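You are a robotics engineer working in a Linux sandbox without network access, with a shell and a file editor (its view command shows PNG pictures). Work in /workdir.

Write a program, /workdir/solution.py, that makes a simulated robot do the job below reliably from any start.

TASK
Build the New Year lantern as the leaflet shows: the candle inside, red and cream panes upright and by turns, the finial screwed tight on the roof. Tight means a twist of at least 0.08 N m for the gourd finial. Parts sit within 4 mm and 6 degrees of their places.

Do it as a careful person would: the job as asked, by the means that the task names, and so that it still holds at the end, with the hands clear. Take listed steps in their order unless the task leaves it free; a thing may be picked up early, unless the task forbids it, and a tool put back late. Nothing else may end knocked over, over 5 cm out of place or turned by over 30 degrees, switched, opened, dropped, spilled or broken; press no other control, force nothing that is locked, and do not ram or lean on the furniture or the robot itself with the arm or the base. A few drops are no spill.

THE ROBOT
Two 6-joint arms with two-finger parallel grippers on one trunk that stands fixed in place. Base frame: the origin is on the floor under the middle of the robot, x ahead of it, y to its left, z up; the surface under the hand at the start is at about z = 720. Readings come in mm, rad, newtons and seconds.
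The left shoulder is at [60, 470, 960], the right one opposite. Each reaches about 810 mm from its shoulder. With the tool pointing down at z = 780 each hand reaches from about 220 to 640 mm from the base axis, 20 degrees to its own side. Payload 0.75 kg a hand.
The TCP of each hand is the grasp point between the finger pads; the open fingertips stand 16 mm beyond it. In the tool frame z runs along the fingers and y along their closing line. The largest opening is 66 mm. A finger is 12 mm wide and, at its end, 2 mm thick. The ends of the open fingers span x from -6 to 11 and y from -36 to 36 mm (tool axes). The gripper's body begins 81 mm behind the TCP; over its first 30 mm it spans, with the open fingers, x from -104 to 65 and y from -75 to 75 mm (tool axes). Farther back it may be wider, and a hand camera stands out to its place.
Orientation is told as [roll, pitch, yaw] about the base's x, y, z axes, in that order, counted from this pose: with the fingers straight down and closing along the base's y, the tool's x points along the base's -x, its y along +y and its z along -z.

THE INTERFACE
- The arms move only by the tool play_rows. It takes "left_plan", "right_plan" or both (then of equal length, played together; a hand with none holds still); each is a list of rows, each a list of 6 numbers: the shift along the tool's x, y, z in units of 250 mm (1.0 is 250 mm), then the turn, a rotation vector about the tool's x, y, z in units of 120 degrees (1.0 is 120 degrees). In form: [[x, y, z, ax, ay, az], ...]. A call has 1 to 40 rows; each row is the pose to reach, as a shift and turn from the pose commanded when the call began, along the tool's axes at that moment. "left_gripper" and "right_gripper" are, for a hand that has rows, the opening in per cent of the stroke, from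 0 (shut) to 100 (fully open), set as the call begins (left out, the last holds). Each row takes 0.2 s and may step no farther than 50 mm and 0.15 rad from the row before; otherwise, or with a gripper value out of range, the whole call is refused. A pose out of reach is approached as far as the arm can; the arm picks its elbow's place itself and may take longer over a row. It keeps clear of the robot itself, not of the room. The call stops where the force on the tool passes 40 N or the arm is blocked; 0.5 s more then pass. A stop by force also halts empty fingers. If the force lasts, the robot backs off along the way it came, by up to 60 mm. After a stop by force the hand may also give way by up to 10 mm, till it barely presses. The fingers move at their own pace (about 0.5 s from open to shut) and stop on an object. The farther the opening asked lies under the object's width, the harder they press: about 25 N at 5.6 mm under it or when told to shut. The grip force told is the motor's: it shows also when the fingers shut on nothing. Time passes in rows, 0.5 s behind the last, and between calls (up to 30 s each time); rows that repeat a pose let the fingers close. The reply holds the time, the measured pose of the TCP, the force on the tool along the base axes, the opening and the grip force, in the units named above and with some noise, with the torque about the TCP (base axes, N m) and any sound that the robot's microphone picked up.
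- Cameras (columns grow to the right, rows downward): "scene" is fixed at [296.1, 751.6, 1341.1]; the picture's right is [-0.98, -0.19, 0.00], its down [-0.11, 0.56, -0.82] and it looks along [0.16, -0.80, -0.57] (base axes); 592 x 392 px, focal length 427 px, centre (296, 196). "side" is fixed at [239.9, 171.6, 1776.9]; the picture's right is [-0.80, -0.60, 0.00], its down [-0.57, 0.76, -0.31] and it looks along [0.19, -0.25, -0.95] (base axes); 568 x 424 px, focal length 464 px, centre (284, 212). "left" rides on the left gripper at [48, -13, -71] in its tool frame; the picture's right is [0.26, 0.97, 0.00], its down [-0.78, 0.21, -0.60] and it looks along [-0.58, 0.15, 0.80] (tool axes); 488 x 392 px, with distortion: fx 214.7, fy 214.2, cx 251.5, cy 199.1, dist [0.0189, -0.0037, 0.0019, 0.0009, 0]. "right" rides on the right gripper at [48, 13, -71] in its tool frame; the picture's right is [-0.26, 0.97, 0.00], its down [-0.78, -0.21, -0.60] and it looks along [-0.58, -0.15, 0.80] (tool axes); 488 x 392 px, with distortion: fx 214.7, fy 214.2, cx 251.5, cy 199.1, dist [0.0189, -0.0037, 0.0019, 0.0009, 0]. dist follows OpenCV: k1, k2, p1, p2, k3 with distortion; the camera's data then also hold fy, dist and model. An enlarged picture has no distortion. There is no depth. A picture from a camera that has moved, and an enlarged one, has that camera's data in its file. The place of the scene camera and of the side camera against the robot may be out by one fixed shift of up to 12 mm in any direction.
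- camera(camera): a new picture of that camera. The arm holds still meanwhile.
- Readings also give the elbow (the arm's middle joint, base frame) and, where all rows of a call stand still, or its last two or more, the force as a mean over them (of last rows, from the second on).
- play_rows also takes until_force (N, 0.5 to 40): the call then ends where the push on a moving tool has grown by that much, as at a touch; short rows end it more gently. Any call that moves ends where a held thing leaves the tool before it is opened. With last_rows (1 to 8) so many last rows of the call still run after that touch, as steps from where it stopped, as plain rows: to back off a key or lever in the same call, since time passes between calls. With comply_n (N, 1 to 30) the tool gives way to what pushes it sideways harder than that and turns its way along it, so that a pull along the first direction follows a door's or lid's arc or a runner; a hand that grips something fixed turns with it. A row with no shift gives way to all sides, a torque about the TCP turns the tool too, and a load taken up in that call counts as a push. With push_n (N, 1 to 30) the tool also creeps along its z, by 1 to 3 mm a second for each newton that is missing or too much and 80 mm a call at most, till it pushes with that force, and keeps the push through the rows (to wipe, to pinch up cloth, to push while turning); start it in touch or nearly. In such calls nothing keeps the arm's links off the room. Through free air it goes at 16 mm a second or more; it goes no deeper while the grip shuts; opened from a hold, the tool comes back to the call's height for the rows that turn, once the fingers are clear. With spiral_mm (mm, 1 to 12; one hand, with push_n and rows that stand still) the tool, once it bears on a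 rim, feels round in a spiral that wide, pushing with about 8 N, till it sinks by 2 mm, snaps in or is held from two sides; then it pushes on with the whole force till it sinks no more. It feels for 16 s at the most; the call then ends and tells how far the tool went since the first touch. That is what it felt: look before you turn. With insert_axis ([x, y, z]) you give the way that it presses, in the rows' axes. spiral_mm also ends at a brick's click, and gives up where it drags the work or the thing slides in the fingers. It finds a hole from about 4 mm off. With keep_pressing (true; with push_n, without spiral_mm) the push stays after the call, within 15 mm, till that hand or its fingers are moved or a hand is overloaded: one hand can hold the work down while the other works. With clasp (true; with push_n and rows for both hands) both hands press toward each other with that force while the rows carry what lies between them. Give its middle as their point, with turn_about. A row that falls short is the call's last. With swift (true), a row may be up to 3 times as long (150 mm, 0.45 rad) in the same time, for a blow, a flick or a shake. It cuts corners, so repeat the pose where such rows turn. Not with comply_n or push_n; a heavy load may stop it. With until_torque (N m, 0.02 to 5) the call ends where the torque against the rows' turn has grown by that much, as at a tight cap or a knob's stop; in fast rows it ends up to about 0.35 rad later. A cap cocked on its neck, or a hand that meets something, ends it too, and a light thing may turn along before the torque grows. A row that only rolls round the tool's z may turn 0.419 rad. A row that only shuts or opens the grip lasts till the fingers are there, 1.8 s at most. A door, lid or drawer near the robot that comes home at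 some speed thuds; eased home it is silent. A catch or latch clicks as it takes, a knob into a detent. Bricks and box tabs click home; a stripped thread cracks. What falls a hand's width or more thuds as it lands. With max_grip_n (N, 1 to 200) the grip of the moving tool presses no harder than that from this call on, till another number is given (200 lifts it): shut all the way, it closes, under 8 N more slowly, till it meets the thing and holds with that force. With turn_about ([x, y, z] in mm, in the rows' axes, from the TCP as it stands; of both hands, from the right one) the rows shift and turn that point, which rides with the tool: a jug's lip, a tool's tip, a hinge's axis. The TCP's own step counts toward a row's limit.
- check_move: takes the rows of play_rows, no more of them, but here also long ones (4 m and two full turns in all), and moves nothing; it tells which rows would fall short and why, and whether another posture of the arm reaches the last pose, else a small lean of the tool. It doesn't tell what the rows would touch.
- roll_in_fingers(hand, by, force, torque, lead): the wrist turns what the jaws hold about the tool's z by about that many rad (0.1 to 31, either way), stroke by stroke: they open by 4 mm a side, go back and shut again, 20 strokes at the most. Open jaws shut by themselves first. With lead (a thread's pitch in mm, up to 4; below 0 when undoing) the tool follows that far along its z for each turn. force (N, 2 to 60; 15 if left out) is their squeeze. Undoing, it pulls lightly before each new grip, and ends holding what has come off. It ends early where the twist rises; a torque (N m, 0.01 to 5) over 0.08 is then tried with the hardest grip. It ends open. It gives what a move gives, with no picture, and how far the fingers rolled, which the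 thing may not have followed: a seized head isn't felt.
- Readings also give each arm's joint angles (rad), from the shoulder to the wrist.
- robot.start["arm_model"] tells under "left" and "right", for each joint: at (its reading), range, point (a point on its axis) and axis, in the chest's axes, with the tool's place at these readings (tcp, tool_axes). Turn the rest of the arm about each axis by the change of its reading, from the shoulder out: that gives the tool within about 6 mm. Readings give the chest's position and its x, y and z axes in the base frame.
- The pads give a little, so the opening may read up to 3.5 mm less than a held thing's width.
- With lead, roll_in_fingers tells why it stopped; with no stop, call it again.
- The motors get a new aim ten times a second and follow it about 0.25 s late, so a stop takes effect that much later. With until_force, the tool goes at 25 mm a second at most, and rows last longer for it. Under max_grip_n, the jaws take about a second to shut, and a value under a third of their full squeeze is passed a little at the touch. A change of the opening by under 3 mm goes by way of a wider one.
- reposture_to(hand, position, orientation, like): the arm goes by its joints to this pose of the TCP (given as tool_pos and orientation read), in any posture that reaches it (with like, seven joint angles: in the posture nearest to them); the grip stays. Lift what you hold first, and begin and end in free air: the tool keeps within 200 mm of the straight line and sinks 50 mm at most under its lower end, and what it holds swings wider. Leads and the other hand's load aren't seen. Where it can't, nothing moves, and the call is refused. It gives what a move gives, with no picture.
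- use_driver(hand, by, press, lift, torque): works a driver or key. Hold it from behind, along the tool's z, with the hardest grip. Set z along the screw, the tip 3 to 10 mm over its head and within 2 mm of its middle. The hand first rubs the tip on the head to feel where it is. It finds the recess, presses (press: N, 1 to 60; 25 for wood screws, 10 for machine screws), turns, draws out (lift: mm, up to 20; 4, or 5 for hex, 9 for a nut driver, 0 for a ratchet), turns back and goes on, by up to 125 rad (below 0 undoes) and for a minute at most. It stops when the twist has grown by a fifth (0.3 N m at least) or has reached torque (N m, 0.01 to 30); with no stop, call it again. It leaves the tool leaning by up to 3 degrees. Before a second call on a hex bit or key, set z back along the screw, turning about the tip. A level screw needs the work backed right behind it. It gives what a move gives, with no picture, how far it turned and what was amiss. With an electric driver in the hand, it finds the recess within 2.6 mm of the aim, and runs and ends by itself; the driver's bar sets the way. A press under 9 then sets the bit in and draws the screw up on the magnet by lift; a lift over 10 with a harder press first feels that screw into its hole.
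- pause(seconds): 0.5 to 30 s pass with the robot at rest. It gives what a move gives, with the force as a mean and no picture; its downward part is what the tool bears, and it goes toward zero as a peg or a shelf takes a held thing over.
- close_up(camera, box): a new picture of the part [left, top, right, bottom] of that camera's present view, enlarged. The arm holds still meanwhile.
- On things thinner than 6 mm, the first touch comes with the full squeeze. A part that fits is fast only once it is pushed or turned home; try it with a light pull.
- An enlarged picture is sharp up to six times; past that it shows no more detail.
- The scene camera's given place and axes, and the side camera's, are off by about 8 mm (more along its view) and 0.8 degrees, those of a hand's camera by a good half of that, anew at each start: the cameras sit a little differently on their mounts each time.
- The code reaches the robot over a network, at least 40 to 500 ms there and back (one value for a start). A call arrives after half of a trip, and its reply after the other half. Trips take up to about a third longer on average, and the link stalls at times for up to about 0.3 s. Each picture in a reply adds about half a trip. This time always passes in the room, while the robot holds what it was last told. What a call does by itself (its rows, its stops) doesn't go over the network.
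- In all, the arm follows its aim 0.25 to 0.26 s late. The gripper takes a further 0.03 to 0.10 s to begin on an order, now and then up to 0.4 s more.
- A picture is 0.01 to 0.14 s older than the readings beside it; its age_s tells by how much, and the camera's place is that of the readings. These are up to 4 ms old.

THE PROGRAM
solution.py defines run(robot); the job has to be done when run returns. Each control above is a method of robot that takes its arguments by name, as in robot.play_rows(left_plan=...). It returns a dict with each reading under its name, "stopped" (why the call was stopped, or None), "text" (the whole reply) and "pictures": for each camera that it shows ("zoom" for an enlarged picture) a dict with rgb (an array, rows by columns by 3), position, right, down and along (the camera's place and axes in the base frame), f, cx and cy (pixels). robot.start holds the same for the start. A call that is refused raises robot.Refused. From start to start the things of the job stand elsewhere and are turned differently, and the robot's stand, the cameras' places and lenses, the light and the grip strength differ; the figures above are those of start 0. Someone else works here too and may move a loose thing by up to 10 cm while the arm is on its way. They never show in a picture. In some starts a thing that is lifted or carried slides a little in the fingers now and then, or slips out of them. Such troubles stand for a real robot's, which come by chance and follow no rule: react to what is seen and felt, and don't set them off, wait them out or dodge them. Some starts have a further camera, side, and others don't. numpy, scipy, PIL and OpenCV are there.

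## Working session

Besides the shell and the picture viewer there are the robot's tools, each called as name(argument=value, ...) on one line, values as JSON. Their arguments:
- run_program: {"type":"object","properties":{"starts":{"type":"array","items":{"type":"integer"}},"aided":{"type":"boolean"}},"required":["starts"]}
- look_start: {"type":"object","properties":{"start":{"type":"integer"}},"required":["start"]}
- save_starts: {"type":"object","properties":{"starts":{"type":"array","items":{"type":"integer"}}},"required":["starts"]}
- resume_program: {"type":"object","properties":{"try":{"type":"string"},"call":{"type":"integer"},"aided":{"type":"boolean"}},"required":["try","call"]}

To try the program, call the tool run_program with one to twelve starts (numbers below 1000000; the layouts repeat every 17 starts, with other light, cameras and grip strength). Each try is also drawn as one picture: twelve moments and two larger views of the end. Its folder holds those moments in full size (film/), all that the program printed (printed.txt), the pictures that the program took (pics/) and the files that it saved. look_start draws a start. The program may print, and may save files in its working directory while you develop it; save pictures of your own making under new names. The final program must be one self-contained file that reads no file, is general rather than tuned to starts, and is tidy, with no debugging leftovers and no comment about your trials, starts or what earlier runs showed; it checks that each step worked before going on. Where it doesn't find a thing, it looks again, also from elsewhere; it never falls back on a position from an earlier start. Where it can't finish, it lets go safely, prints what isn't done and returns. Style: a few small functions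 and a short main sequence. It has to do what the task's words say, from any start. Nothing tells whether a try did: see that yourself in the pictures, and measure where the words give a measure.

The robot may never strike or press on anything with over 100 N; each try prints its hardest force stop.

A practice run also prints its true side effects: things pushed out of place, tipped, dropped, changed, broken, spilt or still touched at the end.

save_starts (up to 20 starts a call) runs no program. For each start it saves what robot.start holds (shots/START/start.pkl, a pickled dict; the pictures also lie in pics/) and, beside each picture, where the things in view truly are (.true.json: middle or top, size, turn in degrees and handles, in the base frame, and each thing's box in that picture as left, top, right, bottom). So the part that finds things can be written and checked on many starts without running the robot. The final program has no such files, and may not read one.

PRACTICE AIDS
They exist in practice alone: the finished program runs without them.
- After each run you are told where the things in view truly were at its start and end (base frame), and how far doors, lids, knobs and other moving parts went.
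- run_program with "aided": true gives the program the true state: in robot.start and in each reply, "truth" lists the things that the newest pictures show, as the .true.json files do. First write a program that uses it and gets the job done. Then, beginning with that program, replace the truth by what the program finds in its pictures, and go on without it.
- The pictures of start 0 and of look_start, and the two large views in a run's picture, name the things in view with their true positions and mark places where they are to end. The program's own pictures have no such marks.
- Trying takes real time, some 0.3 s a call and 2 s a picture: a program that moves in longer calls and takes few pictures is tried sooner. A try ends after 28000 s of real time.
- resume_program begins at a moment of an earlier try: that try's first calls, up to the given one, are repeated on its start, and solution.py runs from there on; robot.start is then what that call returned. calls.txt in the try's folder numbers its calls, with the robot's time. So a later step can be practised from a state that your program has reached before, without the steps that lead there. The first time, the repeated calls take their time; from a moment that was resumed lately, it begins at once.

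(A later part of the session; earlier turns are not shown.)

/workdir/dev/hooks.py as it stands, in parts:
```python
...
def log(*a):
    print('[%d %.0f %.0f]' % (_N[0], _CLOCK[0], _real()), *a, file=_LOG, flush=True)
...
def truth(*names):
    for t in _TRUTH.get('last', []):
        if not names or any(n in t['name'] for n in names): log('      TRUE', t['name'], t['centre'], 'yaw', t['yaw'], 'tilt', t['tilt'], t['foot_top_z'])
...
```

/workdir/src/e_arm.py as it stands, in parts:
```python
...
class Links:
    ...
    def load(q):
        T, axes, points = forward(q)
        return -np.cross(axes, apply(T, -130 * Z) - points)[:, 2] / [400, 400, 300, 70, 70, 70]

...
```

```bash
cd /workdir && cat > dev/panetrack.py <<'E'
"""when did fitted panes change their lean?"""
import pickle,sys,numpy as np,re
for run in sys.argv[1:]:
    f=open(f'runs/{run}/truth.pkl','rb'); last={}
    L=open(f'runs/{run}/log.txt').read().split('\n')
    marks=[(int(l[1:].split()[0]),l.split('] ',1)[1][:22].strip()) for l in L if l.startswith('[') and re.match(r'\s*(STEP|FIT |pressed|travel|grip|inspect|left|steered|lifted|roll|release)',l.split('] ',1)[1])]
    fits=[(int(l[1:].split()[0]),l.split('] ',1)[1][:16]) for l in L if l.startswith('[') and re.match(r'(STEP|FIT )',l.split('] ',1)[1])]
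    print(run)
    while True:
        try: n,c,t=pickle.load(f)
        except EOFError: break
        b=[x for x in t if 'base' in x['name']]
        if not b: continue
        for p in t:
            d=np.array(p['centre'])-b[0]['centre']
            if 'pane' in p['name'] and abs(d[2]-63)<1.5 and np.hypot(*d[:2])<70:
                k=int(((np.degrees(np.arctan2(d[1],d[0]))-b[0]['yaw']+30)%360)//60); v=p['tilt']*np.sign(np.hypot(*d[:2])-60.6)
                if k in last and abs(v-last[k])>=2: print('  ',n,'slot',k,'dir %.0f'%np.degrees(np.arctan2(d[1],d[0])),last[k],'->',v,[m for q,m in fits if q<n][-1],[(q,m) for q,m in marks if q>=n][:1])
                if k not in last or abs(v-last[k])>=2: last[k]=v
E
python3 dev/panetrack.py 023_start0 023_start4 023_start9 023_start15 023_start2
```

```text
023_start0
   259 slot 1 dir -1 0.0 -> 2.0 FIT red pane9 [(259, 'grip r 22 width 21.8')]
   262 slot 1 dir -1 2.0 -> -1.0 FIT red pane9 [(265, 'inspect red pane9 Tr')]
   286 slot 1 dir -1 -1.0 -> 1.0 FIT red pane8 [(287, 'pressed True [-1.1 -')]
   289 slot 3 dir 120 1.0 -> -2.0 FIT red pane8 [(289, 'grip r 22 width 21.8')]
   292 slot 3 dir 120 -2.0 -> 0.0 FIT red pane8 [(295, 'inspect red pane8 Tr')]
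   293 slot 3 dir 120 0.0 -> 2.0 FIT red pane8 [(295, 'inspect red pane8 Tr')]
   296 slot 3 dir 120 2.0 -> -2.0 FIT red pane8 [(299, 'inspect red pane8 Tr')]
   300 slot 3 dir 120 -2.0 -> 0.0 FIT red pane8 [(303, 'inspect red pane8 Tr')]
   301 slot 3 dir 120 0.0 -> -2.0 FIT red pane8 [(303, 'inspect red pane8 Tr')]
   304 slot 3 dir 120 -2.0 -> 0.0 FIT red pane8 [(306, 'grip r 22 width 21.8')]
   305 slot 3 dir 120 0.0 -> -3.0 FIT red pane8 [(306, 'grip r 22 width 21.8')]
   328 slot 3 dir 120 -3.0 -> -0.0 FIT red pane8 [(328, 'pressed True [ 0.2 -')]
   359 slot 4 dir -122 -0.0 -> -2.0 FIT red pane10 [(359, 'grip r 22 width 21.8')]
   362 slot 4 dir -121 -2.0 -> 2.0 FIT red pane10 [(365, 'inspect red pane10 T')]
   374 slot 4 dir -122 2.0 -> 0.0 FIT red pane10 [(376, 'grip r 22 width 21.8')]
   375 slot 4 dir -122 0.0 -> 2.0 FIT red pane10 [(376, 'grip r 22 width 21.8')]
   404 slot 1 dir 59 1.0 -> -1.0 FIT cream pane13 [(404, 'grip r 7.5 width 7.8')]
   429 slot 0 dir -60 0.0 -> -2.0 FIT cream pane11 [(429, 'pressed False [ 2.2')]
   437 slot 5 dir -61 -2.0 -> -0.0 FIT cream pane11 [(437, 'pressed True [ 0.7')]
   439 slot 0 dir -61 -2.0 -> 1.0 FIT cream pane11 [(439, 'grip r 22 width 21.8')]
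   567 slot 0 dir -3 1.0 -> -3.0 STEP put_finial [(567, 'roll 2.80 q6 -0.10')]
   567 slot 0 dir -61 -3.0 -> -1.0 STEP put_finial [(567, 'roll 2.80 q6 -0.10')]
   567 slot 5 dir -121 -0.0 -> 3.0 STEP put_finial [(567, 'roll 2.80 q6 -0.10')]
   568 slot 1 dir 0 -1.0 -> -3.0 STEP put_finial [(568, 'grip r 36 width 36.3')]
   568 slot 3 dir 120 -0.0 -> 4.0 STEP put_finial [(568, 'grip r 36 width 36.3')]
   576 slot 1 dir 59 -3.0 -> 1.0 STEP put_finial [(576, 'roll 5.35 q6 -2.64')]
   577 slot 1 dir 0 1.0 -> -4.0 STEP put_finial [(577, 'grip r 36 width 35.5')]
   577 slot 1 dir 59 -4.0 -> -0.0 STEP put_finial [(577, 'grip r 36 width 35.5')]
   578 slot 1 dir 0 -0.0 -> -4.0 STEP put_finial [(580, 'roll -5.40 q6 2.70')]
   584 slot 5 dir -61 3.0 -> -1.0 STEP put_finial [(584, 'roll 5.35 q6 -2.64')]
   584 slot 5 dir -121 -1.0 -> 5.0 STEP put_finial [(584, 'roll 5.35 q6 -2.64')]
   585 slot 5 dir -61 5.0 -> -0.0 STEP put_finial [(585, 'grip r 36 width 35.9')]
   585 slot 5 dir -121 -0.0 -> 4.0 STEP put_finial [(585, 'grip r 36 width 35.9')]
   586 slot 5 dir -61 4.0 -> -0.0 STEP put_finial [(588, 'roll -5.40 q6 2.70')]
   586 slot 5 dir -121 -0.0 -> 4.0 STEP put_finial [(588, 'roll -5.40 q6 2.70')]
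   587 slot 5 dir -61 4.0 -> -0.0 STEP put_finial [(588, 'roll -5.40 q6 2.70')]
   587 slot 5 dir -121 -0.0 -> 4.0 STEP put_finial [(588, 'roll -5.40 q6 2.70')]
   588 slot 5 dir -61 4.0 -> -0.0 STEP put_finial [(588, 'roll -5.40 q6 2.70')]
   588 slot 5 dir -121 -0.0 -> 4.0 STEP put_finial [(588, 'roll -5.40 q6 2.70')]
   589 slot 5 dir -61 4.0 -> -0.0 STEP put_finial [(591, 'roll 0.04 q6 -2.68')]
   589 slot 5 dir -121 -0.0 -> 4.0 STEP put_finial [(591, 'roll 0.04 q6 -2.68')]
   590 slot 5 dir -61 4.0 -> -0.0 STEP put_finial [(591, 'roll 0.04 q6 -2.68')]
   590 slot 5 dir -121 -0.0 -> 4.0 STEP put_finial [(591, 'roll 0.04 q6 -2.68')]
   591 slot 5 dir -61 4.0 -> -0.0 STEP put_finial [(591, 'roll 0.04 q6 -2.68')]
   591 slot 5 dir -121 -0.0 -> 4.0 STEP put_finial [(591, 'roll 0.04 q6 -2.68')]
   593 slot 5 dir -61 4.0 -> -0.0 STEP put_finial [(593, 'roll 5.35 q6 -2.65')]
   593 slot 5 dir -121 -0.0 -> 4.0 STEP put_finial [(593, 'roll 5.35 q6 -2.65')]
   600 slot 5 dir -61 4.0 -> -0.0 STEP put_finial [(600, 'grip r 0 width 22.6')]
   600 slot 5 dir -121 -0.0 -> 4.0 STEP put_finial [(600, 'grip r 0 width 22.6')]
   601 slot 5 dir -61 4.0 -> -0.0 STEP put_finial [(601, 'roll 5.35 q6 -2.65')]
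   601 slot 1 dir 58 -4.0 -> 1.0 STEP put_finial [(601, 'roll 5.35 q6 -2.65')]
   601 slot 5 dir -121 -0.0 -> 4.0 STEP put_finial [(601, 'roll 5.35 q6 -2.65')]
   602 slot 1 dir 0 1.0 -> -4.0 STEP put_finial [(602, 'grip r 36 width 36.6')]
   603 slot 5 dir -61 4.0 -> -0.0 STEP put_finial [(605, 'roll -5.41 q6 2.70')]
   603 slot 5 dir -121 -0.0 -> 4.0 STEP put_finial [(605, 'roll -5.41 q6 2.70')]
   604 slot 5 dir -61 4.0 -> -0.0 STEP put_finial [(605, 'roll -5.41 q6 2.70')]
   604 slot 5 dir -121 -0.0 -> 4.0 STEP put_finial [(605, 'roll -5.41 q6 2.70')]
   605 slot 5 dir -61 4.0 -> -0.0 STEP put_finial [(605, 'roll -5.41 q6 2.70')]
   605 slot 5 dir -121 -0.0 -> 4.0 STEP put_finial [(605, 'roll -5.41 q6 2.70')]
   606 slot 5 dir -61 4.0 -> -0.0 STEP put_finial [(606, 'roll 0.04 q6 -2.68')]
   606 slot 5 dir -121 -0.0 -> 4.0 STEP put_finial [(606, 'roll 0.04 q6 -2.68')]
   607 slot 5 dir -61 4.0 -> -0.0 STEP put_finial [(607, 'grip r 0 width 24.1')]
   607 slot 5 dir -121 -0.0 -> 4.0 STEP put_finial [(607, 'grip r 0 width 24.1')]
   608 slot 5 dir -62 4.0 -> 1.0 STEP put_finial [(608, 'roll 5.37 q6 -2.66')]
   608 slot 1 dir 58 -4.0 -> -1.0 STEP put_finial [(608, 'roll 5.37 q6 -2.66')]
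   608 slot 5 dir -121 1.0 -> 4.0 STEP put_finial [(608, 'roll 5.37 q6 -2.66')]
   609 slot 1 dir 0 -1.0 -> -4.0 STEP put_finial [(609, 'grip r 36 width 35.9')]
   620 slot 5 dir -61 4.0 -> -0.0 STEP put_finial [(620, 'grip r 0 width 23.3')]
   620 slot 5 dir -121 -0.0 -> 4.0 STEP put_finial [(620, 'grip r 0 width 23.3')]
   621 slot 5 dir -62 4.0 -> 1.0 STEP put_finial [(621, 'roll 5.19 q6 -2.48')]
   621 slot 1 dir 58 -4.0 -> 1.0 STEP put_finial [(621, 'roll 5.19 q6 -2.48')]
   621 slot 5 dir -121 1.0 -> 4.0 STEP put_finial [(621, 'roll 5.19 q6 -2.48')]
   622 slot 1 dir 0 1.0 -> -4.0 STEP put_finial [(622, 'grip r 36 width 36.3')]
   633 slot 5 dir -61 4.0 -> -0.0 STEP put_finial [(633, 'grip r 0 width 24.1')]
   633 slot 5 dir -121 -0.0 -> 4.0 STEP put_finial [(633, 'grip r 0 width 24.1')]
   634 slot 0 dir -1 -1.0 -> -4.0 STEP put_finial [(635, 'roll 5.18 q6 -2.48')]
   634 slot 5 dir -61 4.0 -> -0.0 STEP put_finial [(635, 'roll 5.18 q6 -2.48')]
   634 slot 1 dir 58 -4.0 -> 0.0 STEP put_finial [(635, 'roll 5.18 q6 -2.48')]
   634 slot 5 dir -121 -0.0 -> 4.0 STEP put_finial [(635, 'roll 5.18 q6 -2.48')]
   635 slot 5 dir -61 4.0 -> -0.0 STEP put_finial [(635, 'roll 5.18 q6 -2.48')]
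   635 slot 5 dir -121 -0.0 -> 4.0 STEP put_finial [(635, 'roll 5.18 q6 -2.48')]
   636 slot 5 dir -61 4.0 -> -0.0 STEP put_finial [(636, 'roll 0.04 q6 1.061')]
   636 slot 5 dir -121 -0.0 -> 4.0 STEP put_finial [(636, 'roll 0.04 q6 1.061')]
   637 slot 5 dir -61 4.0 -> -0.0 STEP put_finial [(637, 'roll 0.04 q6 1.101')]
   637 slot 5 dir -121 -0.0 -> 4.0 STEP put_finial [(637, 'roll 0.04 q6 1.101')]
   638 slot 5 dir -62 4.0 -> 0.0 STEP put_finial [(638, 'roll 0.04 q6 1.135')]
   638 slot 5 dir -121 0.0 -> 4.0 STEP put_finial [(638, 'roll 0.04 q6 1.135')]
   639 slot 5 dir -62 4.0 -> 1.0 STEP put_finial [(639, 'roll 0.04 q6 1.176')]
   639 slot 2 dir 119 1.0 -> 5.0 STEP put_finial [(639, 'roll 0.04 q6 1.176')]
   639 slot 4 dir -121 2.0 -> 4.0 STEP put_finial [(639, 'roll 0.04 q6 1.176')]
   640 slot 5 dir -62 1.0 -> -2.0 STEP put_finial [(640, 'roll 0.04 q6 1.215')]
   641 slot 5 dir -121 -2.0 -> 4.0 STEP put_finial [(641, 'roll 0.04 q6 1.252')]
   642 slot 5 dir -62 4.0 -> -2.0 STEP put_finial [(642, 'roll 0.04 q6 1.300')]
   643 slot 1 dir 57 0.0 -> 2.0 STEP put_finial [(643, 'roll 0.04 q6 1.334')]
   645 slot 1 dir 59 2.0 -> -0.0 STEP put_finial [(645, 'grip r 36 width 36.3')]
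   646 slot 5 dir -62 -2.0 -> 0.0 STEP put_finial [(648, 'grip r 42 width 42.2')]
023_start4
   484 slot 2 dir 31 0.0 -> -3.0 STEP put_finial [(484, 'roll 2.73 q6 -0.03')]
   485 slot 1 dir -30 -1.0 -> -4.0 STEP put_finial [(485, 'grip r 36 width 36.4')]
   544 slot 4 dir 148 -0.0 -> 2.0 STEP put_finial [(544, 'roll 0.04 q6 1.222')]
   544 slot 3 dir 89 0.0 -> 2.0 STEP put_finial [(544, 'roll 0.04 q6 1.222')]
   545 slot 5 dir -151 -0.0 -> -2.0 STEP put_finial [(545, 'roll 0.04 q6 1.248')]
   546 slot 0 dir -91 -0.0 -> 2.0 STEP put_finial [(546, 'roll 0.04 q6 1.288')]
   546 slot 5 dir -152 -2.0 -> 2.0 STEP put_finial [(546, 'roll 0.04 q6 1.288')]
   550 slot 4 dir 150 2.0 -> -0.0 STEP put_finial [(550, 'grip r 36 width 35.9')]
   550 slot 3 dir 91 2.0 -> 0.0 STEP put_finial [(550, 'grip r 36 width 35.9')]
   550 slot 0 dir -90 2.0 -> 0.0 STEP put_finial [(550, 'grip r 36 width 35.9')]
   550 slot 5 dir -150 2.0 -> -0.0 STEP put_finial [(550, 'grip r 36 width 35.9')]
023_start9
   268 slot 2 dir 137 -1.0 -> 1.0 FIT red pane8 [(268, 'grip r 7.5 width 7.4')]
   269 slot 2 dir 138 1.0 -> 3.0 FIT red pane8 [(269, 'grip r 22 width 21.4')]
   272 slot 2 dir 137 3.0 -> -2.0 FIT red pane8 [(275, 'inspect red pane8 Tr')]
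   276 slot 2 dir 137 -2.0 -> 1.0 FIT red pane8 [(279, 'inspect red pane8 Tr')]
   306 slot 4 dir -103 -1.0 -> 3.0 FIT red pane10 [(306, 'grip r 22 width 21.8')]
   309 slot 4 dir -103 3.0 -> -1.0 FIT red pane10 [(312, 'inspect red pane10 T')]
   310 slot 4 dir -103 -1.0 -> 3.0 FIT red pane10 [(312, 'inspect red pane10 T')]
   313 slot 4 dir -103 3.0 -> -0.0 FIT red pane10 [(316, 'inspect red pane10 T')]
   314 slot 4 dir -103 -0.0 -> 3.0 FIT red pane10 [(316, 'inspect red pane10 T')]
   317 slot 4 dir -103 3.0 -> -1.0 FIT red pane10 [(320, 'inspect red pane10 T')]
   318 slot 4 dir -103 -1.0 -> 3.0 FIT red pane10 [(320, 'inspect red pane10 T')]
   321 slot 4 dir -102 3.0 -> -0.0 FIT red pane10 [(323, 'grip r 22 width 21.8')]
   322 slot 4 dir -103 -0.0 -> -2.0 FIT red pane10 [(323, 'grip r 22 width 21.8')]
   348 slot 1 dir 76 0.0 -> 3.0 FIT cream pane13 [(348, 'grip r 22 width 21.8')]
   351 slot 1 dir 76 3.0 -> -0.0 FIT cream pane13 [(354, 'inspect cream pane13')]
   403 slot 2 dir -164 1.0 -> -1.0 FIT cream pane12 [(403, 'pressed True [ 1.6 -')]
   410 slot 2 dir -164 -1.0 -> 2.0 FIT cream pane12 [(413, 'inspect cream pane12')]
   411 slot 2 dir 137 2.0 -> -0.0 FIT cream pane12 [(413, 'inspect cream pane12')]
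   411 slot 2 dir -164 -0.0 -> 2.0 FIT cream pane12 [(413, 'inspect cream pane12')]
   412 slot 2 dir 137 2.0 -> -0.0 FIT cream pane12 [(413, 'inspect cream pane12')]
   412 slot 2 dir -164 -0.0 -> 2.0 FIT cream pane12 [(413, 'inspect cream pane12')]
   413 slot 2 dir 137 2.0 -> -0.0 FIT cream pane12 [(413, 'inspect cream pane12')]
   413 slot 2 dir -164 -0.0 -> 2.0 FIT cream pane12 [(413, 'inspect cream pane12')]
   414 slot 2 dir 137 2.0 -> -0.0 FIT cream pane12 [(417, 'inspect cream pane12')]
   415 slot 2 dir -164 -0.0 -> -2.0 FIT cream pane12 [(417, 'inspect cream pane12')]
   416 slot 2 dir 137 -2.0 -> -0.0 FIT cream pane12 [(417, 'inspect cream pane12')]
   416 slot 2 dir -164 -0.0 -> -2.0 FIT cream pane12 [(417, 'inspect cream pane12')]
   417 slot 2 dir 137 -2.0 -> -0.0 FIT cream pane12 [(417, 'inspect cream pane12')]
   417 slot 2 dir -164 -0.0 -> -2.0 FIT cream pane12 [(417, 'inspect cream pane12')]
   418 slot 2 dir 137 -2.0 -> -0.0 FIT cream pane12 [(421, 'inspect cream pane12')]
   418 slot 2 dir -164 -0.0 -> 2.0 FIT cream pane12 [(421, 'inspect cream pane12')]
   419 slot 2 dir 137 2.0 -> -0.0 FIT cream pane12 [(421, 'inspect cream pane12')]
   419 slot 2 dir -164 -0.0 -> 2.0 FIT cream pane12 [(421, 'inspect cream pane12')]
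   420 slot 2 dir 137 2.0 -> -0.0 FIT cream pane12 [(421, 'inspect cream pane12')]
   420 slot 2 dir -164 -0.0 -> 2.0 FIT cream pane12 [(421, 'inspect cream pane12')]
   421 slot 2 dir 137 2.0 -> -0.0 FIT cream pane12 [(421, 'inspect cream pane12')]
   421 slot 2 dir -164 -0.0 -> 2.0 FIT cream pane12 [(421, 'inspect cream pane12')]
   422 slot 2 dir 137 2.0 -> -0.0 FIT cream pane12 [(424, 'grip r 22 width 21.8')]
   422 slot 2 dir -164 -0.0 -> -2.0 FIT cream pane12 [(424, 'grip r 22 width 21.8')]
   423 slot 2 dir 137 -2.0 -> -0.0 FIT cream pane12 [(424, 'grip r 22 width 21.8')]
   423 slot 2 dir -164 -0.0 -> -2.0 FIT cream pane12 [(424, 'grip r 22 width 21.8')]
   424 slot 2 dir 137 -2.0 -> -0.0 FIT cream pane12 [(424, 'grip r 22 width 21.8')]
   424 slot 2 dir -164 -0.0 -> -2.0 FIT cream pane12 [(424, 'grip r 22 width 21.8')]
   425 slot 2 dir 137 -2.0 -> -0.0 FIT cream pane12 [(427, 'inspect cream pane12')]
   425 slot 2 dir -164 -0.0 -> -2.0 FIT cream pane12 [(427, 'inspect cream pane12')]
   426 slot 2 dir 137 -2.0 -> -0.0 FIT cream pane12 [(427, 'inspect cream pane12')]
   426 slot 2 dir -164 -0.0 -> -2.0 FIT cream pane12 [(427, 'inspect cream pane12')]
   427 slot 2 dir 137 -2.0 -> -0.0 FIT cream pane12 [(427, 'inspect cream pane12')]
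   427 slot 2 dir -164 -0.0 -> -2.0 FIT cream pane12 [(427, 'inspect cream pane12')]
   428 slot 2 dir 137 -2.0 -> -0.0 FIT cream pane12 [(428, 'STEP put_crown')]
   428 slot 2 dir -164 -0.0 -> -2.0 FIT cream pane12 [(428, 'STEP put_crown')]
   429 slot 2 dir 137 -2.0 -> -0.0 STEP put_crown [(429, 'travel r [ 177. -263')]
   429 slot 2 dir -164 -0.0 -> -2.0 STEP put_crown [(429, 'travel r [ 177. -263')]
   430 slot 2 dir 137 -2.0 -> -0.0 FIT crown14 [(430, 'travel l [636. 397.')]
   430 slot 2 dir -164 -0.0 -> -2.0 FIT crown14 [(430, 'travel l [636. 397.')]
   431 slot 2 dir 137 -2.0 -> -0.0 FIT crown14 [(435, 'steered True')]
   431 slot 2 dir -164 -0.0 -> -2.0 FIT crown14 [(435, 'steered True')]
   432 slot 2 dir 137 -2.0 -> -0.0 FIT crown14 [(435, 'steered True')]
   432 slot 2 dir -164 -0.0 -> -2.0 FIT crown14 [(435, 'steered True')]
   433 slot 2 dir 137 -2.0 -> -0.0 FIT crown14 [(435, 'steered True')]
   433 slot 2 dir -164 -0.0 -> -2.0 FIT crown14 [(435, 'steered True')]
   434 slot 2 dir 137 -2.0 -> -0.0 FIT crown14 [(435, 'steered True')]
   434 slot 2 dir -164 -0.0 -> -2.0 FIT crown14 [(435, 'steered True')]
   435 slot 2 dir 137 -2.0 -> -0.0 FIT crown14 [(435, 'steered True')]
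   435 slot 2 dir -164 -0.0 -> -2.0 FIT crown14 [(435, 'steered True')]
   436 slot 2 dir 137 -2.0 -> -0.0 FIT crown14 [(436, 'grip l 0 width 10.9')]
   436 slot 2 dir -164 -0.0 -> -2.0 FIT crown14 [(436, 'grip l 0 width 10.9')]
   437 slot 2 dir 137 -2.0 -> -0.0 FIT crown14 [(438, 'lifted crown14 True')]
   437 slot 2 dir -164 -0.0 -> -2.0 FIT crown14 [(438, 'lifted crown14 True')]
   438 slot 2 dir 137 -2.0 -> -0.0 FIT crown14 [(438, 'lifted crown14 True')]
   438 slot 2 dir -164 -0.0 -> -2.0 FIT crown14 [(438, 'lifted crown14 True')]
   439 slot 2 dir 137 -2.0 -> -0.0 FIT crown14 [(439, 'travel l [354. -59.')]
   439 slot 2 dir -164 -0.0 -> -2.0 FIT crown14 [(439, 'travel l [354. -59.')]
   440 slot 2 dir 137 -2.0 -> -0.0 FIT crown14 [(444, 'steered True')]
   440 slot 2 dir -164 -0.0 -> -2.0 FIT crown14 [(444, 'steered True')]
   441 slot 2 dir 137 -2.0 -> -0.0 FIT crown14 [(444, 'steered True')]
   441 slot 2 dir -164 -0.0 -> -2.0 FIT crown14 [(444, 'steered True')]
   442 slot 2 dir 137 -2.0 -> -0.0 FIT crown14 [(444, 'steered True')]
   442 slot 2 dir -164 -0.0 -> -2.0 FIT crown14 [(444, 'steered True')]
   443 slot 2 dir 137 -2.0 -> -0.0 FIT crown14 [(444, 'steered True')]
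< truncated lines 191-522 >
....0 FIT roof15 [(495, 'steered True')]
   491 slot 4 dir 180 -4.0 -> -0.0 FIT roof15 [(495, 'steered True')]
   492 slot 4 dir -121 -0.0 -> -4.0 FIT roof15 [(495, 'steered True')]
   492 slot 4 dir 180 -4.0 -> -0.0 FIT roof15 [(495, 'steered True')]
   493 slot 4 dir -121 -0.0 -> -4.0 FIT roof15 [(495, 'steered True')]
   493 slot 4 dir 180 -4.0 -> -0.0 FIT roof15 [(495, 'steered True')]
   494 slot 4 dir -121 -0.0 -> -4.0 FIT roof15 [(495, 'steered True')]
   494 slot 4 dir 180 -4.0 -> -0.0 FIT roof15 [(495, 'steered True')]
   495 slot 4 dir -121 -0.0 -> -4.0 FIT roof15 [(495, 'steered True')]
   495 slot 4 dir 180 -4.0 -> -0.0 FIT roof15 [(495, 'steered True')]
   496 slot 4 dir -121 -0.0 -> -4.0 FIT roof15 [(496, 'pressed True [0.1 0.')]
   496 slot 4 dir 180 -4.0 -> -0.0 FIT roof15 [(496, 'pressed True [0.1 0.')]
   497 slot 3 dir 121 2.0 -> -1.0 FIT roof15 [(497, 'grip r 40 width 39.8')]
   497 slot 4 dir -121 -0.0 -> -4.0 FIT roof15 [(497, 'grip r 40 width 39.8')]
   497 slot 4 dir 180 -4.0 -> -0.0 FIT roof15 [(497, 'grip r 40 width 39.8')]
   498 slot 4 dir -121 -0.0 -> -4.0 FIT roof15 [(500, 'inspect roof15 True')]
   498 slot 4 dir 180 -4.0 -> -0.0 FIT roof15 [(500, 'inspect roof15 True')]
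   499 slot 4 dir -121 -0.0 -> -4.0 FIT roof15 [(500, 'inspect roof15 True')]
   499 slot 4 dir 180 -4.0 -> -0.0 FIT roof15 [(500, 'inspect roof15 True')]
   500 slot 4 dir -121 -0.0 -> -4.0 FIT roof15 [(500, 'inspect roof15 True')]
   500 slot 4 dir 180 -4.0 -> -0.0 FIT roof15 [(500, 'inspect roof15 True')]
   501 slot 4 dir -121 -0.0 -> -4.0 FIT roof15 [(501, 'STEP fetch_finial')]
   501 slot 4 dir 180 -4.0 -> -0.0 FIT roof15 [(501, 'STEP fetch_finial')]
   502 slot 4 dir -121 -0.0 -> -4.0 STEP fetch_finia [(502, 'travel r [ 300. -380')]
   502 slot 4 dir 180 -4.0 -> -0.0 STEP fetch_finia [(502, 'travel r [ 300. -380')]
   503 slot 4 dir -121 -0.0 -> -4.0 STEP fetch_finia [(503, 'travel l [540. 268.')]
   503 slot 4 dir 180 -4.0 -> -0.0 STEP fetch_finia [(503, 'travel l [540. 268.')]
   504 slot 4 dir -121 -0.0 -> -4.0 STEP fetch_finia [(506, 'travel l [ 300.  380')]
   504 slot 4 dir 180 -4.0 -> -0.0 STEP fetch_finia [(506, 'travel l [ 300.  380')]
   505 slot 4 dir -121 -0.0 -> -4.0 STEP fetch_finia [(506, 'travel l [ 300.  380')]
   505 slot 4 dir 180 -4.0 -> -0.0 STEP fetch_finia [(506, 'travel l [ 300.  380')]
   506 slot 4 dir -121 -0.0 -> -4.0 STEP fetch_finia [(506, 'travel l [ 300.  380')]
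   506 slot 4 dir 180 -4.0 -> -0.0 STEP fetch_finia [(506, 'travel l [ 300.  380')]
   507 slot 4 dir -121 -0.0 -> -4.0 STEP fetch_finia [(507, 'travel l [738. 247.')]
   507 slot 4 dir 180 -4.0 -> -0.0 STEP fetch_finia [(507, 'travel l [738. 247.')]
   508 slot 4 dir -121 -0.0 -> -4.0 STEP fetch_finia [(510, 'steered True')]
   508 slot 4 dir 180 -4.0 -> -0.0 STEP fetch_finia [(510, 'steered True')]
   509 slot 4 dir -121 -0.0 -> -4.0 STEP fetch_finia [(510, 'steered True')]
   509 slot 4 dir 180 -4.0 -> -0.0 STEP fetch_finia [(510, 'steered True')]
   510 slot 4 dir -121 -0.0 -> -4.0 STEP fetch_finia [(510, 'steered True')]
   510 slot 4 dir 180 -4.0 -> -0.0 STEP fetch_finia [(510, 'steered True')]
   511 slot 4 dir -121 -0.0 -> -4.0 STEP fetch_finia [(511, 'grip l 0 width 13.7')]
   511 slot 4 dir 180 -4.0 -> -0.0 STEP fetch_finia [(511, 'grip l 0 width 13.7')]
   512 slot 4 dir -121 -0.0 -> -4.0 STEP fetch_finia [(513, 'lifted finial16 True')]
   512 slot 4 dir 180 -4.0 -> -0.0 STEP fetch_finia [(513, 'lifted finial16 True')]
   513 slot 4 dir -121 -0.0 -> -4.0 STEP fetch_finia [(513, 'lifted finial16 True')]
   513 slot 4 dir 180 -4.0 -> -0.0 STEP fetch_finia [(513, 'lifted finial16 True')]
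   514 slot 4 dir -121 -0.0 -> -4.0 STEP fetch_finia [(514, 'travel l [472. -67.')]
   514 slot 4 dir 180 -4.0 -> -0.0 STEP fetch_finia [(514, 'travel l [472. -67.')]
   515 slot 4 dir -121 -0.0 -> -4.0 STEP fetch_finia [(517, 'grip l 42 width 41.6')]
   515 slot 4 dir 180 -4.0 -> -0.0 STEP fetch_finia [(517, 'grip l 42 width 41.6')]
   516 slot 4 dir -121 -0.0 -> -4.0 STEP fetch_finia [(517, 'grip l 42 width 41.6')]
   516 slot 4 dir 180 -4.0 -> -0.0 STEP fetch_finia [(517, 'grip l 42 width 41.6')]
   517 slot 4 dir -121 -0.0 -> -4.0 STEP fetch_finia [(517, 'grip l 42 width 41.6')]
   517 slot 4 dir 180 -4.0 -> -0.0 STEP fetch_finia [(517, 'grip l 42 width 41.6')]
   518 slot 4 dir -121 -0.0 -> -4.0 STEP fetch_finia [(519, 'travel l [381.  43.')]
   518 slot 4 dir 180 -4.0 -> -0.0 STEP fetch_finia [(519, 'travel l [381.  43.')]
   519 slot 4 dir -121 -0.0 -> -4.0 STEP fetch_finia [(519, 'travel l [381.  43.')]
   519 slot 4 dir 180 -4.0 -> -0.0 STEP fetch_finia [(519, 'travel l [381.  43.')]
   520 slot 4 dir -121 -0.0 -> -4.0 STEP fetch_finia [(521, 'travel l [ 300.  380')]
   520 slot 4 dir 180 -4.0 -> -0.0 STEP fetch_finia [(521, 'travel l [ 300.  380')]
   521 slot 4 dir -121 -0.0 -> -4.0 STEP fetch_finia [(521, 'travel l [ 300.  380')]
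   521 slot 4 dir 180 -4.0 -> -0.0 STEP fetch_finia [(521, 'travel l [ 300.  380')]
   522 slot 4 dir -121 -0.0 -> -4.0 STEP fetch_finia [(522, 'STEP put_finial')]
   522 slot 4 dir 180 -4.0 -> -0.0 STEP fetch_finia [(522, 'STEP put_finial')]
   523 slot 4 dir -121 -0.0 -> -4.0 STEP put_finial [(523, 'travel l [ 200.  134')]
   523 slot 4 dir 180 -4.0 -> -0.0 STEP put_finial [(523, 'travel l [ 200.  134')]
   524 slot 4 dir -121 -0.0 -> -4.0 STEP put_finial [(524, 'travel r [472. -76.')]
   524 slot 4 dir 180 -4.0 -> -0.0 STEP put_finial [(524, 'travel r [472. -76.')]
   525 slot 4 dir -121 -0.0 -> -4.0 STEP put_finial [(527, 'steered True')]
   525 slot 4 dir 180 -4.0 -> -0.0 STEP put_finial [(527, 'steered True')]
   526 slot 4 dir -121 -0.0 -> -4.0 STEP put_finial [(527, 'steered True')]
   526 slot 4 dir 180 -4.0 -> -0.0 STEP put_finial [(527, 'steered True')]
   527 slot 4 dir -121 -0.0 -> -4.0 STEP put_finial [(527, 'steered True')]
   527 slot 4 dir 180 -4.0 -> -0.0 STEP put_finial [(527, 'steered True')]
   528 slot 4 dir -121 -0.0 -> -4.0 STEP put_finial [(528, 'grip r 0 width 23.8')]
   528 slot 4 dir 180 -4.0 -> -0.0 STEP put_finial [(528, 'grip r 0 width 23.8')]
   529 slot 4 dir -121 -0.0 -> -4.0 STEP put_finial [(530, 'lifted finial16 True')]
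   529 slot 4 dir 180 -4.0 -> -0.0 STEP put_finial [(530, 'lifted finial16 True')]
   530 slot 4 dir -121 -0.0 -> -4.0 STEP put_finial [(530, 'lifted finial16 True')]
   530 slot 4 dir 180 -4.0 -> -0.0 STEP put_finial [(530, 'lifted finial16 True')]
   531 slot 4 dir -121 -0.0 -> -4.0 STEP put_finial [(531, 'travel r [290. -75.')]
   531 slot 4 dir 180 -4.0 -> -0.0 STEP put_finial [(531, 'travel r [290. -75.')]
   532 slot 4 dir -121 -0.0 -> -4.0 STEP put_finial [(540, 'steered True')]
   532 slot 4 dir 180 -4.0 -> -0.0 STEP put_finial [(540, 'steered True')]
   533 slot 4 dir -121 -0.0 -> -4.0 STEP put_finial [(540, 'steered True')]
   533 slot 4 dir 180 -4.0 -> -0.0 STEP put_finial [(540, 'steered True')]
   534 slot 4 dir -121 -0.0 -> -4.0 STEP put_finial [(540, 'steered True')]
   534 slot 4 dir 180 -4.0 -> -0.0 STEP put_finial [(540, 'steered True')]
   535 slot 4 dir -121 -0.0 -> -4.0 STEP put_finial [(540, 'steered True')]
   535 slot 4 dir 180 -4.0 -> -0.0 STEP put_finial [(540, 'steered True')]
   536 slot 4 dir -121 -0.0 -> -4.0 STEP put_finial [(540, 'steered True')]
   536 slot 4 dir 180 -4.0 -> -0.0 STEP put_finial [(540, 'steered True')]
   537 slot 4 dir -121 -0.0 -> -4.0 STEP put_finial [(540, 'steered True')]
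   537 slot 4 dir 180 -4.0 -> -0.0 STEP put_finial [(540, 'steered True')]
   538 slot 4 dir -121 -0.0 -> -4.0 STEP put_finial [(540, 'steered True')]
   538 slot 4 dir 180 -4.0 -> -0.0 STEP put_finial [(540, 'steered True')]
   539 slot 4 dir -121 -0.0 -> -4.0 STEP put_finial [(540, 'steered True')]
   539 slot 4 dir 180 -4.0 -> -0.0 STEP put_finial [(540, 'steered True')]
   540 slot 4 dir -121 -0.0 -> -4.0 STEP put_finial [(540, 'steered True')]
   540 slot 4 dir 180 -4.0 -> -0.0 STEP put_finial [(540, 'steered True')]
   541 slot 4 dir -121 -0.0 -> -4.0 STEP put_finial [(542, 'roll 2.64 q6 0.061')]
   541 slot 4 dir 180 -4.0 -> -0.0 STEP put_finial [(542, 'roll 2.64 q6 0.061')]
   542 slot 4 dir -121 -0.0 -> -4.0 STEP put_finial [(542, 'roll 2.64 q6 0.061')]
   542 slot 4 dir 180 -4.0 -> -0.0 STEP put_finial [(542, 'roll 2.64 q6 0.061')]
   543 slot 5 dir -120 0.0 -> -4.0 STEP put_finial [(543, 'grip r 36 width 35.5')]
   551 slot 3 dir 120 -1.0 -> 1.0 STEP put_finial [(551, 'roll 5.35 q6 -2.64')]
   558 slot 5 dir -60 -4.0 -> 0.0 STEP put_finial [(558, 'roll 5.36 q6 -2.66')]
   558 slot 5 dir -120 0.0 -> -4.0 STEP put_finial [(558, 'roll 5.36 q6 -2.66')]
   558 slot 3 dir 179 1.0 -> -1.0 STEP put_finial [(558, 'roll 5.36 q6 -2.66')]
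   573 slot 5 dir -60 -4.0 -> 0.0 STEP put_finial [(573, 'roll 5.35 q6 -2.65')]
   573 slot 5 dir -120 0.0 -> -4.0 STEP put_finial [(573, 'roll 5.35 q6 -2.65')]
   574 slot 3 dir 121 -1.0 -> -3.0 STEP put_finial [(574, 'grip r 36 width 35.8')]
   574 slot 3 dir 179 -3.0 -> -0.0 STEP put_finial [(574, 'grip r 36 width 35.8')]
   575 slot 3 dir 121 -0.0 -> -3.0 STEP put_finial [(577, 'roll -5.39 q6 2.69')]
   575 slot 3 dir 179 -3.0 -> -0.0 STEP put_finial [(577, 'roll -5.39 q6 2.69')]
   576 slot 3 dir 121 -0.0 -> -3.0 STEP put_finial [(577, 'roll -5.39 q6 2.69')]
   576 slot 3 dir 179 -3.0 -> -0.0 STEP put_finial [(577, 'roll -5.39 q6 2.69')]
   577 slot 3 dir 121 -0.0 -> -3.0 STEP put_finial [(577, 'roll -5.39 q6 2.69')]
   577 slot 3 dir 179 -3.0 -> -0.0 STEP put_finial [(577, 'roll -5.39 q6 2.69')]
   578 slot 3 dir 121 -0.0 -> -3.0 STEP put_finial [(579, 'roll 0.04 q6 -2.68')]
   578 slot 3 dir 179 -3.0 -> -0.0 STEP put_finial [(579, 'roll 0.04 q6 -2.68')]
   579 slot 3 dir 121 -0.0 -> -3.0 STEP put_finial [(579, 'roll 0.04 q6 -2.68')]
   579 slot 3 dir 179 -3.0 -> -0.0 STEP put_finial [(579, 'roll 0.04 q6 -2.68')]
   580 slot 3 dir 121 -0.0 -> -3.0 STEP put_finial [(580, 'grip r 0 width 23.2')]
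   580 slot 3 dir 179 -3.0 -> -0.0 STEP put_finial [(580, 'grip r 0 width 23.2')]
   581 slot 5 dir -60 -4.0 -> 1.0 STEP put_finial [(581, 'roll 5.35 q6 -2.64')]
   581 slot 3 dir 121 -0.0 -> -3.0 STEP put_finial [(581, 'roll 5.35 q6 -2.64')]
   581 slot 5 dir -120 1.0 -> -4.0 STEP put_finial [(581, 'roll 5.35 q6 -2.64')]
   581 slot 3 dir 179 -3.0 -> -0.0 STEP put_finial [(581, 'roll 5.35 q6 -2.64')]
   582 slot 3 dir 121 -0.0 -> -3.0 STEP put_finial [(582, 'grip r 36 width 36.2')]
   582 slot 3 dir 179 -3.0 -> -0.0 STEP put_finial [(582, 'grip r 36 width 36.2')]
   583 slot 3 dir 121 -0.0 -> -3.0 STEP put_finial [(585, 'roll -5.40 q6 2.70')]
   583 slot 3 dir 179 -3.0 -> -0.0 STEP put_finial [(585, 'roll -5.40 q6 2.70')]
   584 slot 3 dir 121 -0.0 -> -3.0 STEP put_finial [(585, 'roll -5.40 q6 2.70')]
   584 slot 3 dir 179 -3.0 -> -0.0 STEP put_finial [(585, 'roll -5.40 q6 2.70')]
   585 slot 3 dir 121 -0.0 -> -3.0 STEP put_finial [(585, 'roll -5.40 q6 2.70')]
   585 slot 3 dir 179 -3.0 -> -0.0 STEP put_finial [(585, 'roll -5.40 q6 2.70')]
   586 slot 3 dir 121 -0.0 -> -3.0 STEP put_finial [(587, 'roll 0.04 q6 -2.68')]
   586 slot 3 dir 179 -3.0 -> -0.0 STEP put_finial [(587, 'roll 0.04 q6 -2.68')]
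   587 slot 3 dir 121 -0.0 -> -3.0 STEP put_finial [(587, 'roll 0.04 q6 -2.68')]
   587 slot 3 dir 179 -3.0 -> -0.0 STEP put_finial [(587, 'roll 0.04 q6 -2.68')]
   588 slot 3 dir 121 -0.0 -> -3.0 STEP put_finial [(588, 'grip r 0 width 23.9')]
   588 slot 3 dir 179 -3.0 -> -0.0 STEP put_finial [(588, 'grip r 0 width 23.9')]
   589 slot 5 dir -60 -4.0 -> 0.0 STEP put_finial [(589, 'roll 5.35 q6 -2.64')]
   589 slot 3 dir 121 -0.0 -> -3.0 STEP put_finial [(589, 'roll 5.35 q6 -2.64')]
   589 slot 5 dir -120 0.0 -> -4.0 STEP put_finial [(589, 'roll 5.35 q6 -2.64')]
   589 slot 3 dir 179 -3.0 -> -0.0 STEP put_finial [(589, 'roll 5.35 q6 -2.64')]
   590 slot 5 dir -60 -4.0 -> 0.0 STEP put_finial [(590, 'grip r 36 width 35.8')]
   590 slot 3 dir 121 -0.0 -> -4.0 STEP put_finial [(590, 'grip r 36 width 35.8')]
   590 slot 4 dir -120 -0.0 -> -4.0 STEP put_finial [(590, 'grip r 36 width 35.8')]
   590 slot 3 dir 179 -4.0 -> -0.0 STEP put_finial [(590, 'grip r 36 width 35.8')]
   591 slot 3 dir 121 -0.0 -> -4.0 STEP put_finial [(593, 'roll -5.40 q6 2.70')]
   591 slot 3 dir 179 -4.0 -> -0.0 STEP put_finial [(593, 'roll -5.40 q6 2.70')]
   592 slot 3 dir 121 -0.0 -> -4.0 STEP put_finial [(593, 'roll -5.40 q6 2.70')]
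   592 slot 3 dir 179 -4.0 -> -0.0 STEP put_finial [(593, 'roll -5.40 q6 2.70')]
   593 slot 3 dir 121 -0.0 -> -4.0 STEP put_finial [(593, 'roll -5.40 q6 2.70')]
   593 slot 3 dir 179 -4.0 -> -0.0 STEP put_finial [(593, 'roll -5.40 q6 2.70')]
   594 slot 3 dir 121 -0.0 -> -4.0 STEP put_finial [(594, 'roll 0.04 q6 -2.69')]
   594 slot 3 dir 179 -4.0 -> -0.0 STEP put_finial [(594, 'roll 0.04 q6 -2.69')]
   595 slot 3 dir 121 -0.0 -> -4.0 STEP put_finial [(595, 'roll 0.04 q6 -2.66')]
   595 slot 3 dir 179 -4.0 -> -0.0 STEP put_finial [(595, 'roll 0.04 q6 -2.66')]
   596 slot 3 dir 121 -0.0 -> -4.0 STEP put_finial [(596, 'roll 0.04 q6 -2.62')]
   596 slot 3 dir 179 -4.0 -> -0.0 STEP put_finial [(596, 'roll 0.04 q6 -2.62')]
   597 slot 3 dir 121 -0.0 -> -4.0 STEP put_finial [(597, 'roll 0.04 q6 -2.58')]
   597 slot 3 dir 179 -4.0 -> -0.0 STEP put_finial [(597, 'roll 0.04 q6 -2.58')]
   598 slot 3 dir 121 -0.0 -> -4.0 STEP put_finial [(598, 'roll 0.04 q6 -2.54')]
   598 slot 3 dir 179 -4.0 -> -0.0 STEP put_finial [(598, 'roll 0.04 q6 -2.54')]
   599 slot 3 dir 121 -0.0 -> -4.0 STEP put_finial [(599, 'grip r 0 width 23.4')]
   599 slot 3 dir 179 -4.0 -> -0.0 STEP put_finial [(599, 'grip r 0 width 23.4')]
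   600 slot 3 dir 121 -0.0 -> -4.0 STEP put_finial [(601, 'roll 5.20 q6 -2.49')]
   600 slot 5 dir -120 0.0 -> -4.0 STEP put_finial [(601, 'roll 5.20 q6 -2.49')]
   600 slot 3 dir 179 -4.0 -> -2.0 STEP put_finial [(601, 'roll 5.20 q6 -2.49')]
   601 slot 3 dir 121 -2.0 -> -4.0 STEP put_finial [(601, 'roll 5.20 q6 -2.49')]
   601 slot 3 dir 179 -4.0 -> -2.0 STEP put_finial [(601, 'roll 5.20 q6 -2.49')]
   602 slot 3 dir 121 -2.0 -> -4.0 STEP put_finial [(602, 'roll 0.04 q6 1.252')]
   602 slot 3 dir 179 -4.0 -> -2.0 STEP put_finial [(602, 'roll 0.04 q6 1.252')]
   603 slot 5 dir -61 -4.0 -> 1.0 STEP put_finial [(603, 'roll 0.04 q6 1.284')]
   603 slot 3 dir 121 -2.0 -> -4.0 STEP put_finial [(603, 'roll 0.04 q6 1.284')]
   603 slot 5 dir -120 1.0 -> -4.0 STEP put_finial [(603, 'roll 0.04 q6 1.284')]
   603 slot 3 dir 179 -4.0 -> -2.0 STEP put_finial [(603, 'roll 0.04 q6 1.284')]
   604 slot 5 dir -61 -4.0 -> 2.0 STEP put_finial [(604, 'roll 0.04 q6 1.317')]
   604 slot 3 dir 121 -2.0 -> -4.0 STEP put_finial [(604, 'roll 0.04 q6 1.317')]
   604 slot 5 dir -120 2.0 -> -4.0 STEP put_finial [(604, 'roll 0.04 q6 1.317')]
   604 slot 3 dir 179 -4.0 -> -2.0 STEP put_finial [(604, 'roll 0.04 q6 1.317')]
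   605 slot 5 dir -60 -4.0 -> 0.0 STEP put_finial [(605, 'grip r 36 width 36.4')]
   605 slot 3 dir 121 -2.0 -> -4.0 STEP put_finial [(605, 'grip r 36 width 36.4')]
```

```bash
cd /workdir && wc -l src/*.py dev/*.py && ls && ls runs 2>/dev/null | tail -20
```

```text
   196 src/a_geometry.py
   112 src/b_parts.py
   148 src/c_vision.py
    86 src/d_world.py
   222 src/e_arm.py
   194 src/f_look.py
   109 src/g_moves.py
   426 src/h_job.py
    10 src/i_run.py
    17 dev/basetrack.py
     4 dev/build.py
    29 dev/bundle.py
    40 dev/core.py
    13 dev/drift.py
     2 dev/ed.py
   187 dev/hooks.py
    21 dev/lean.py
    72 dev/lib0.py
    11 dev/misses.py
     9 dev/moves.py
    33 dev/offline.py
    16 dev/ov.py
    19 dev/panetrack.py
    14 dev/parts.py
    51 dev/pm.py
    26 dev/replay.py
    18 dev/sheet.py
    51 dev/smoke.py
    57 dev/t_plan.py
    44 dev/t_search.py
   165 dev/vis.py
    42 dev/x_lean.py
     5 dev/x_main.py
    32 dev/x_motion.py
    43 dev/x_pane.py
    42 dev/x_res.py
    18 dev/x_rows.py
    17 dev/x_survey.py
  2601 total
__pycache__
dev
pics
runs
shots
solution.py
src
src_019
start0
tmp
021_start4
021_start5
021_start6
021_start7
022_start16
022_start4
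022_start5
022_start7
023_start0
023_start1
023_start10
023_start11
023_start12
023_start13
023_start15
023_start16
023_start2
023_start4
023_start6
023_start9
```

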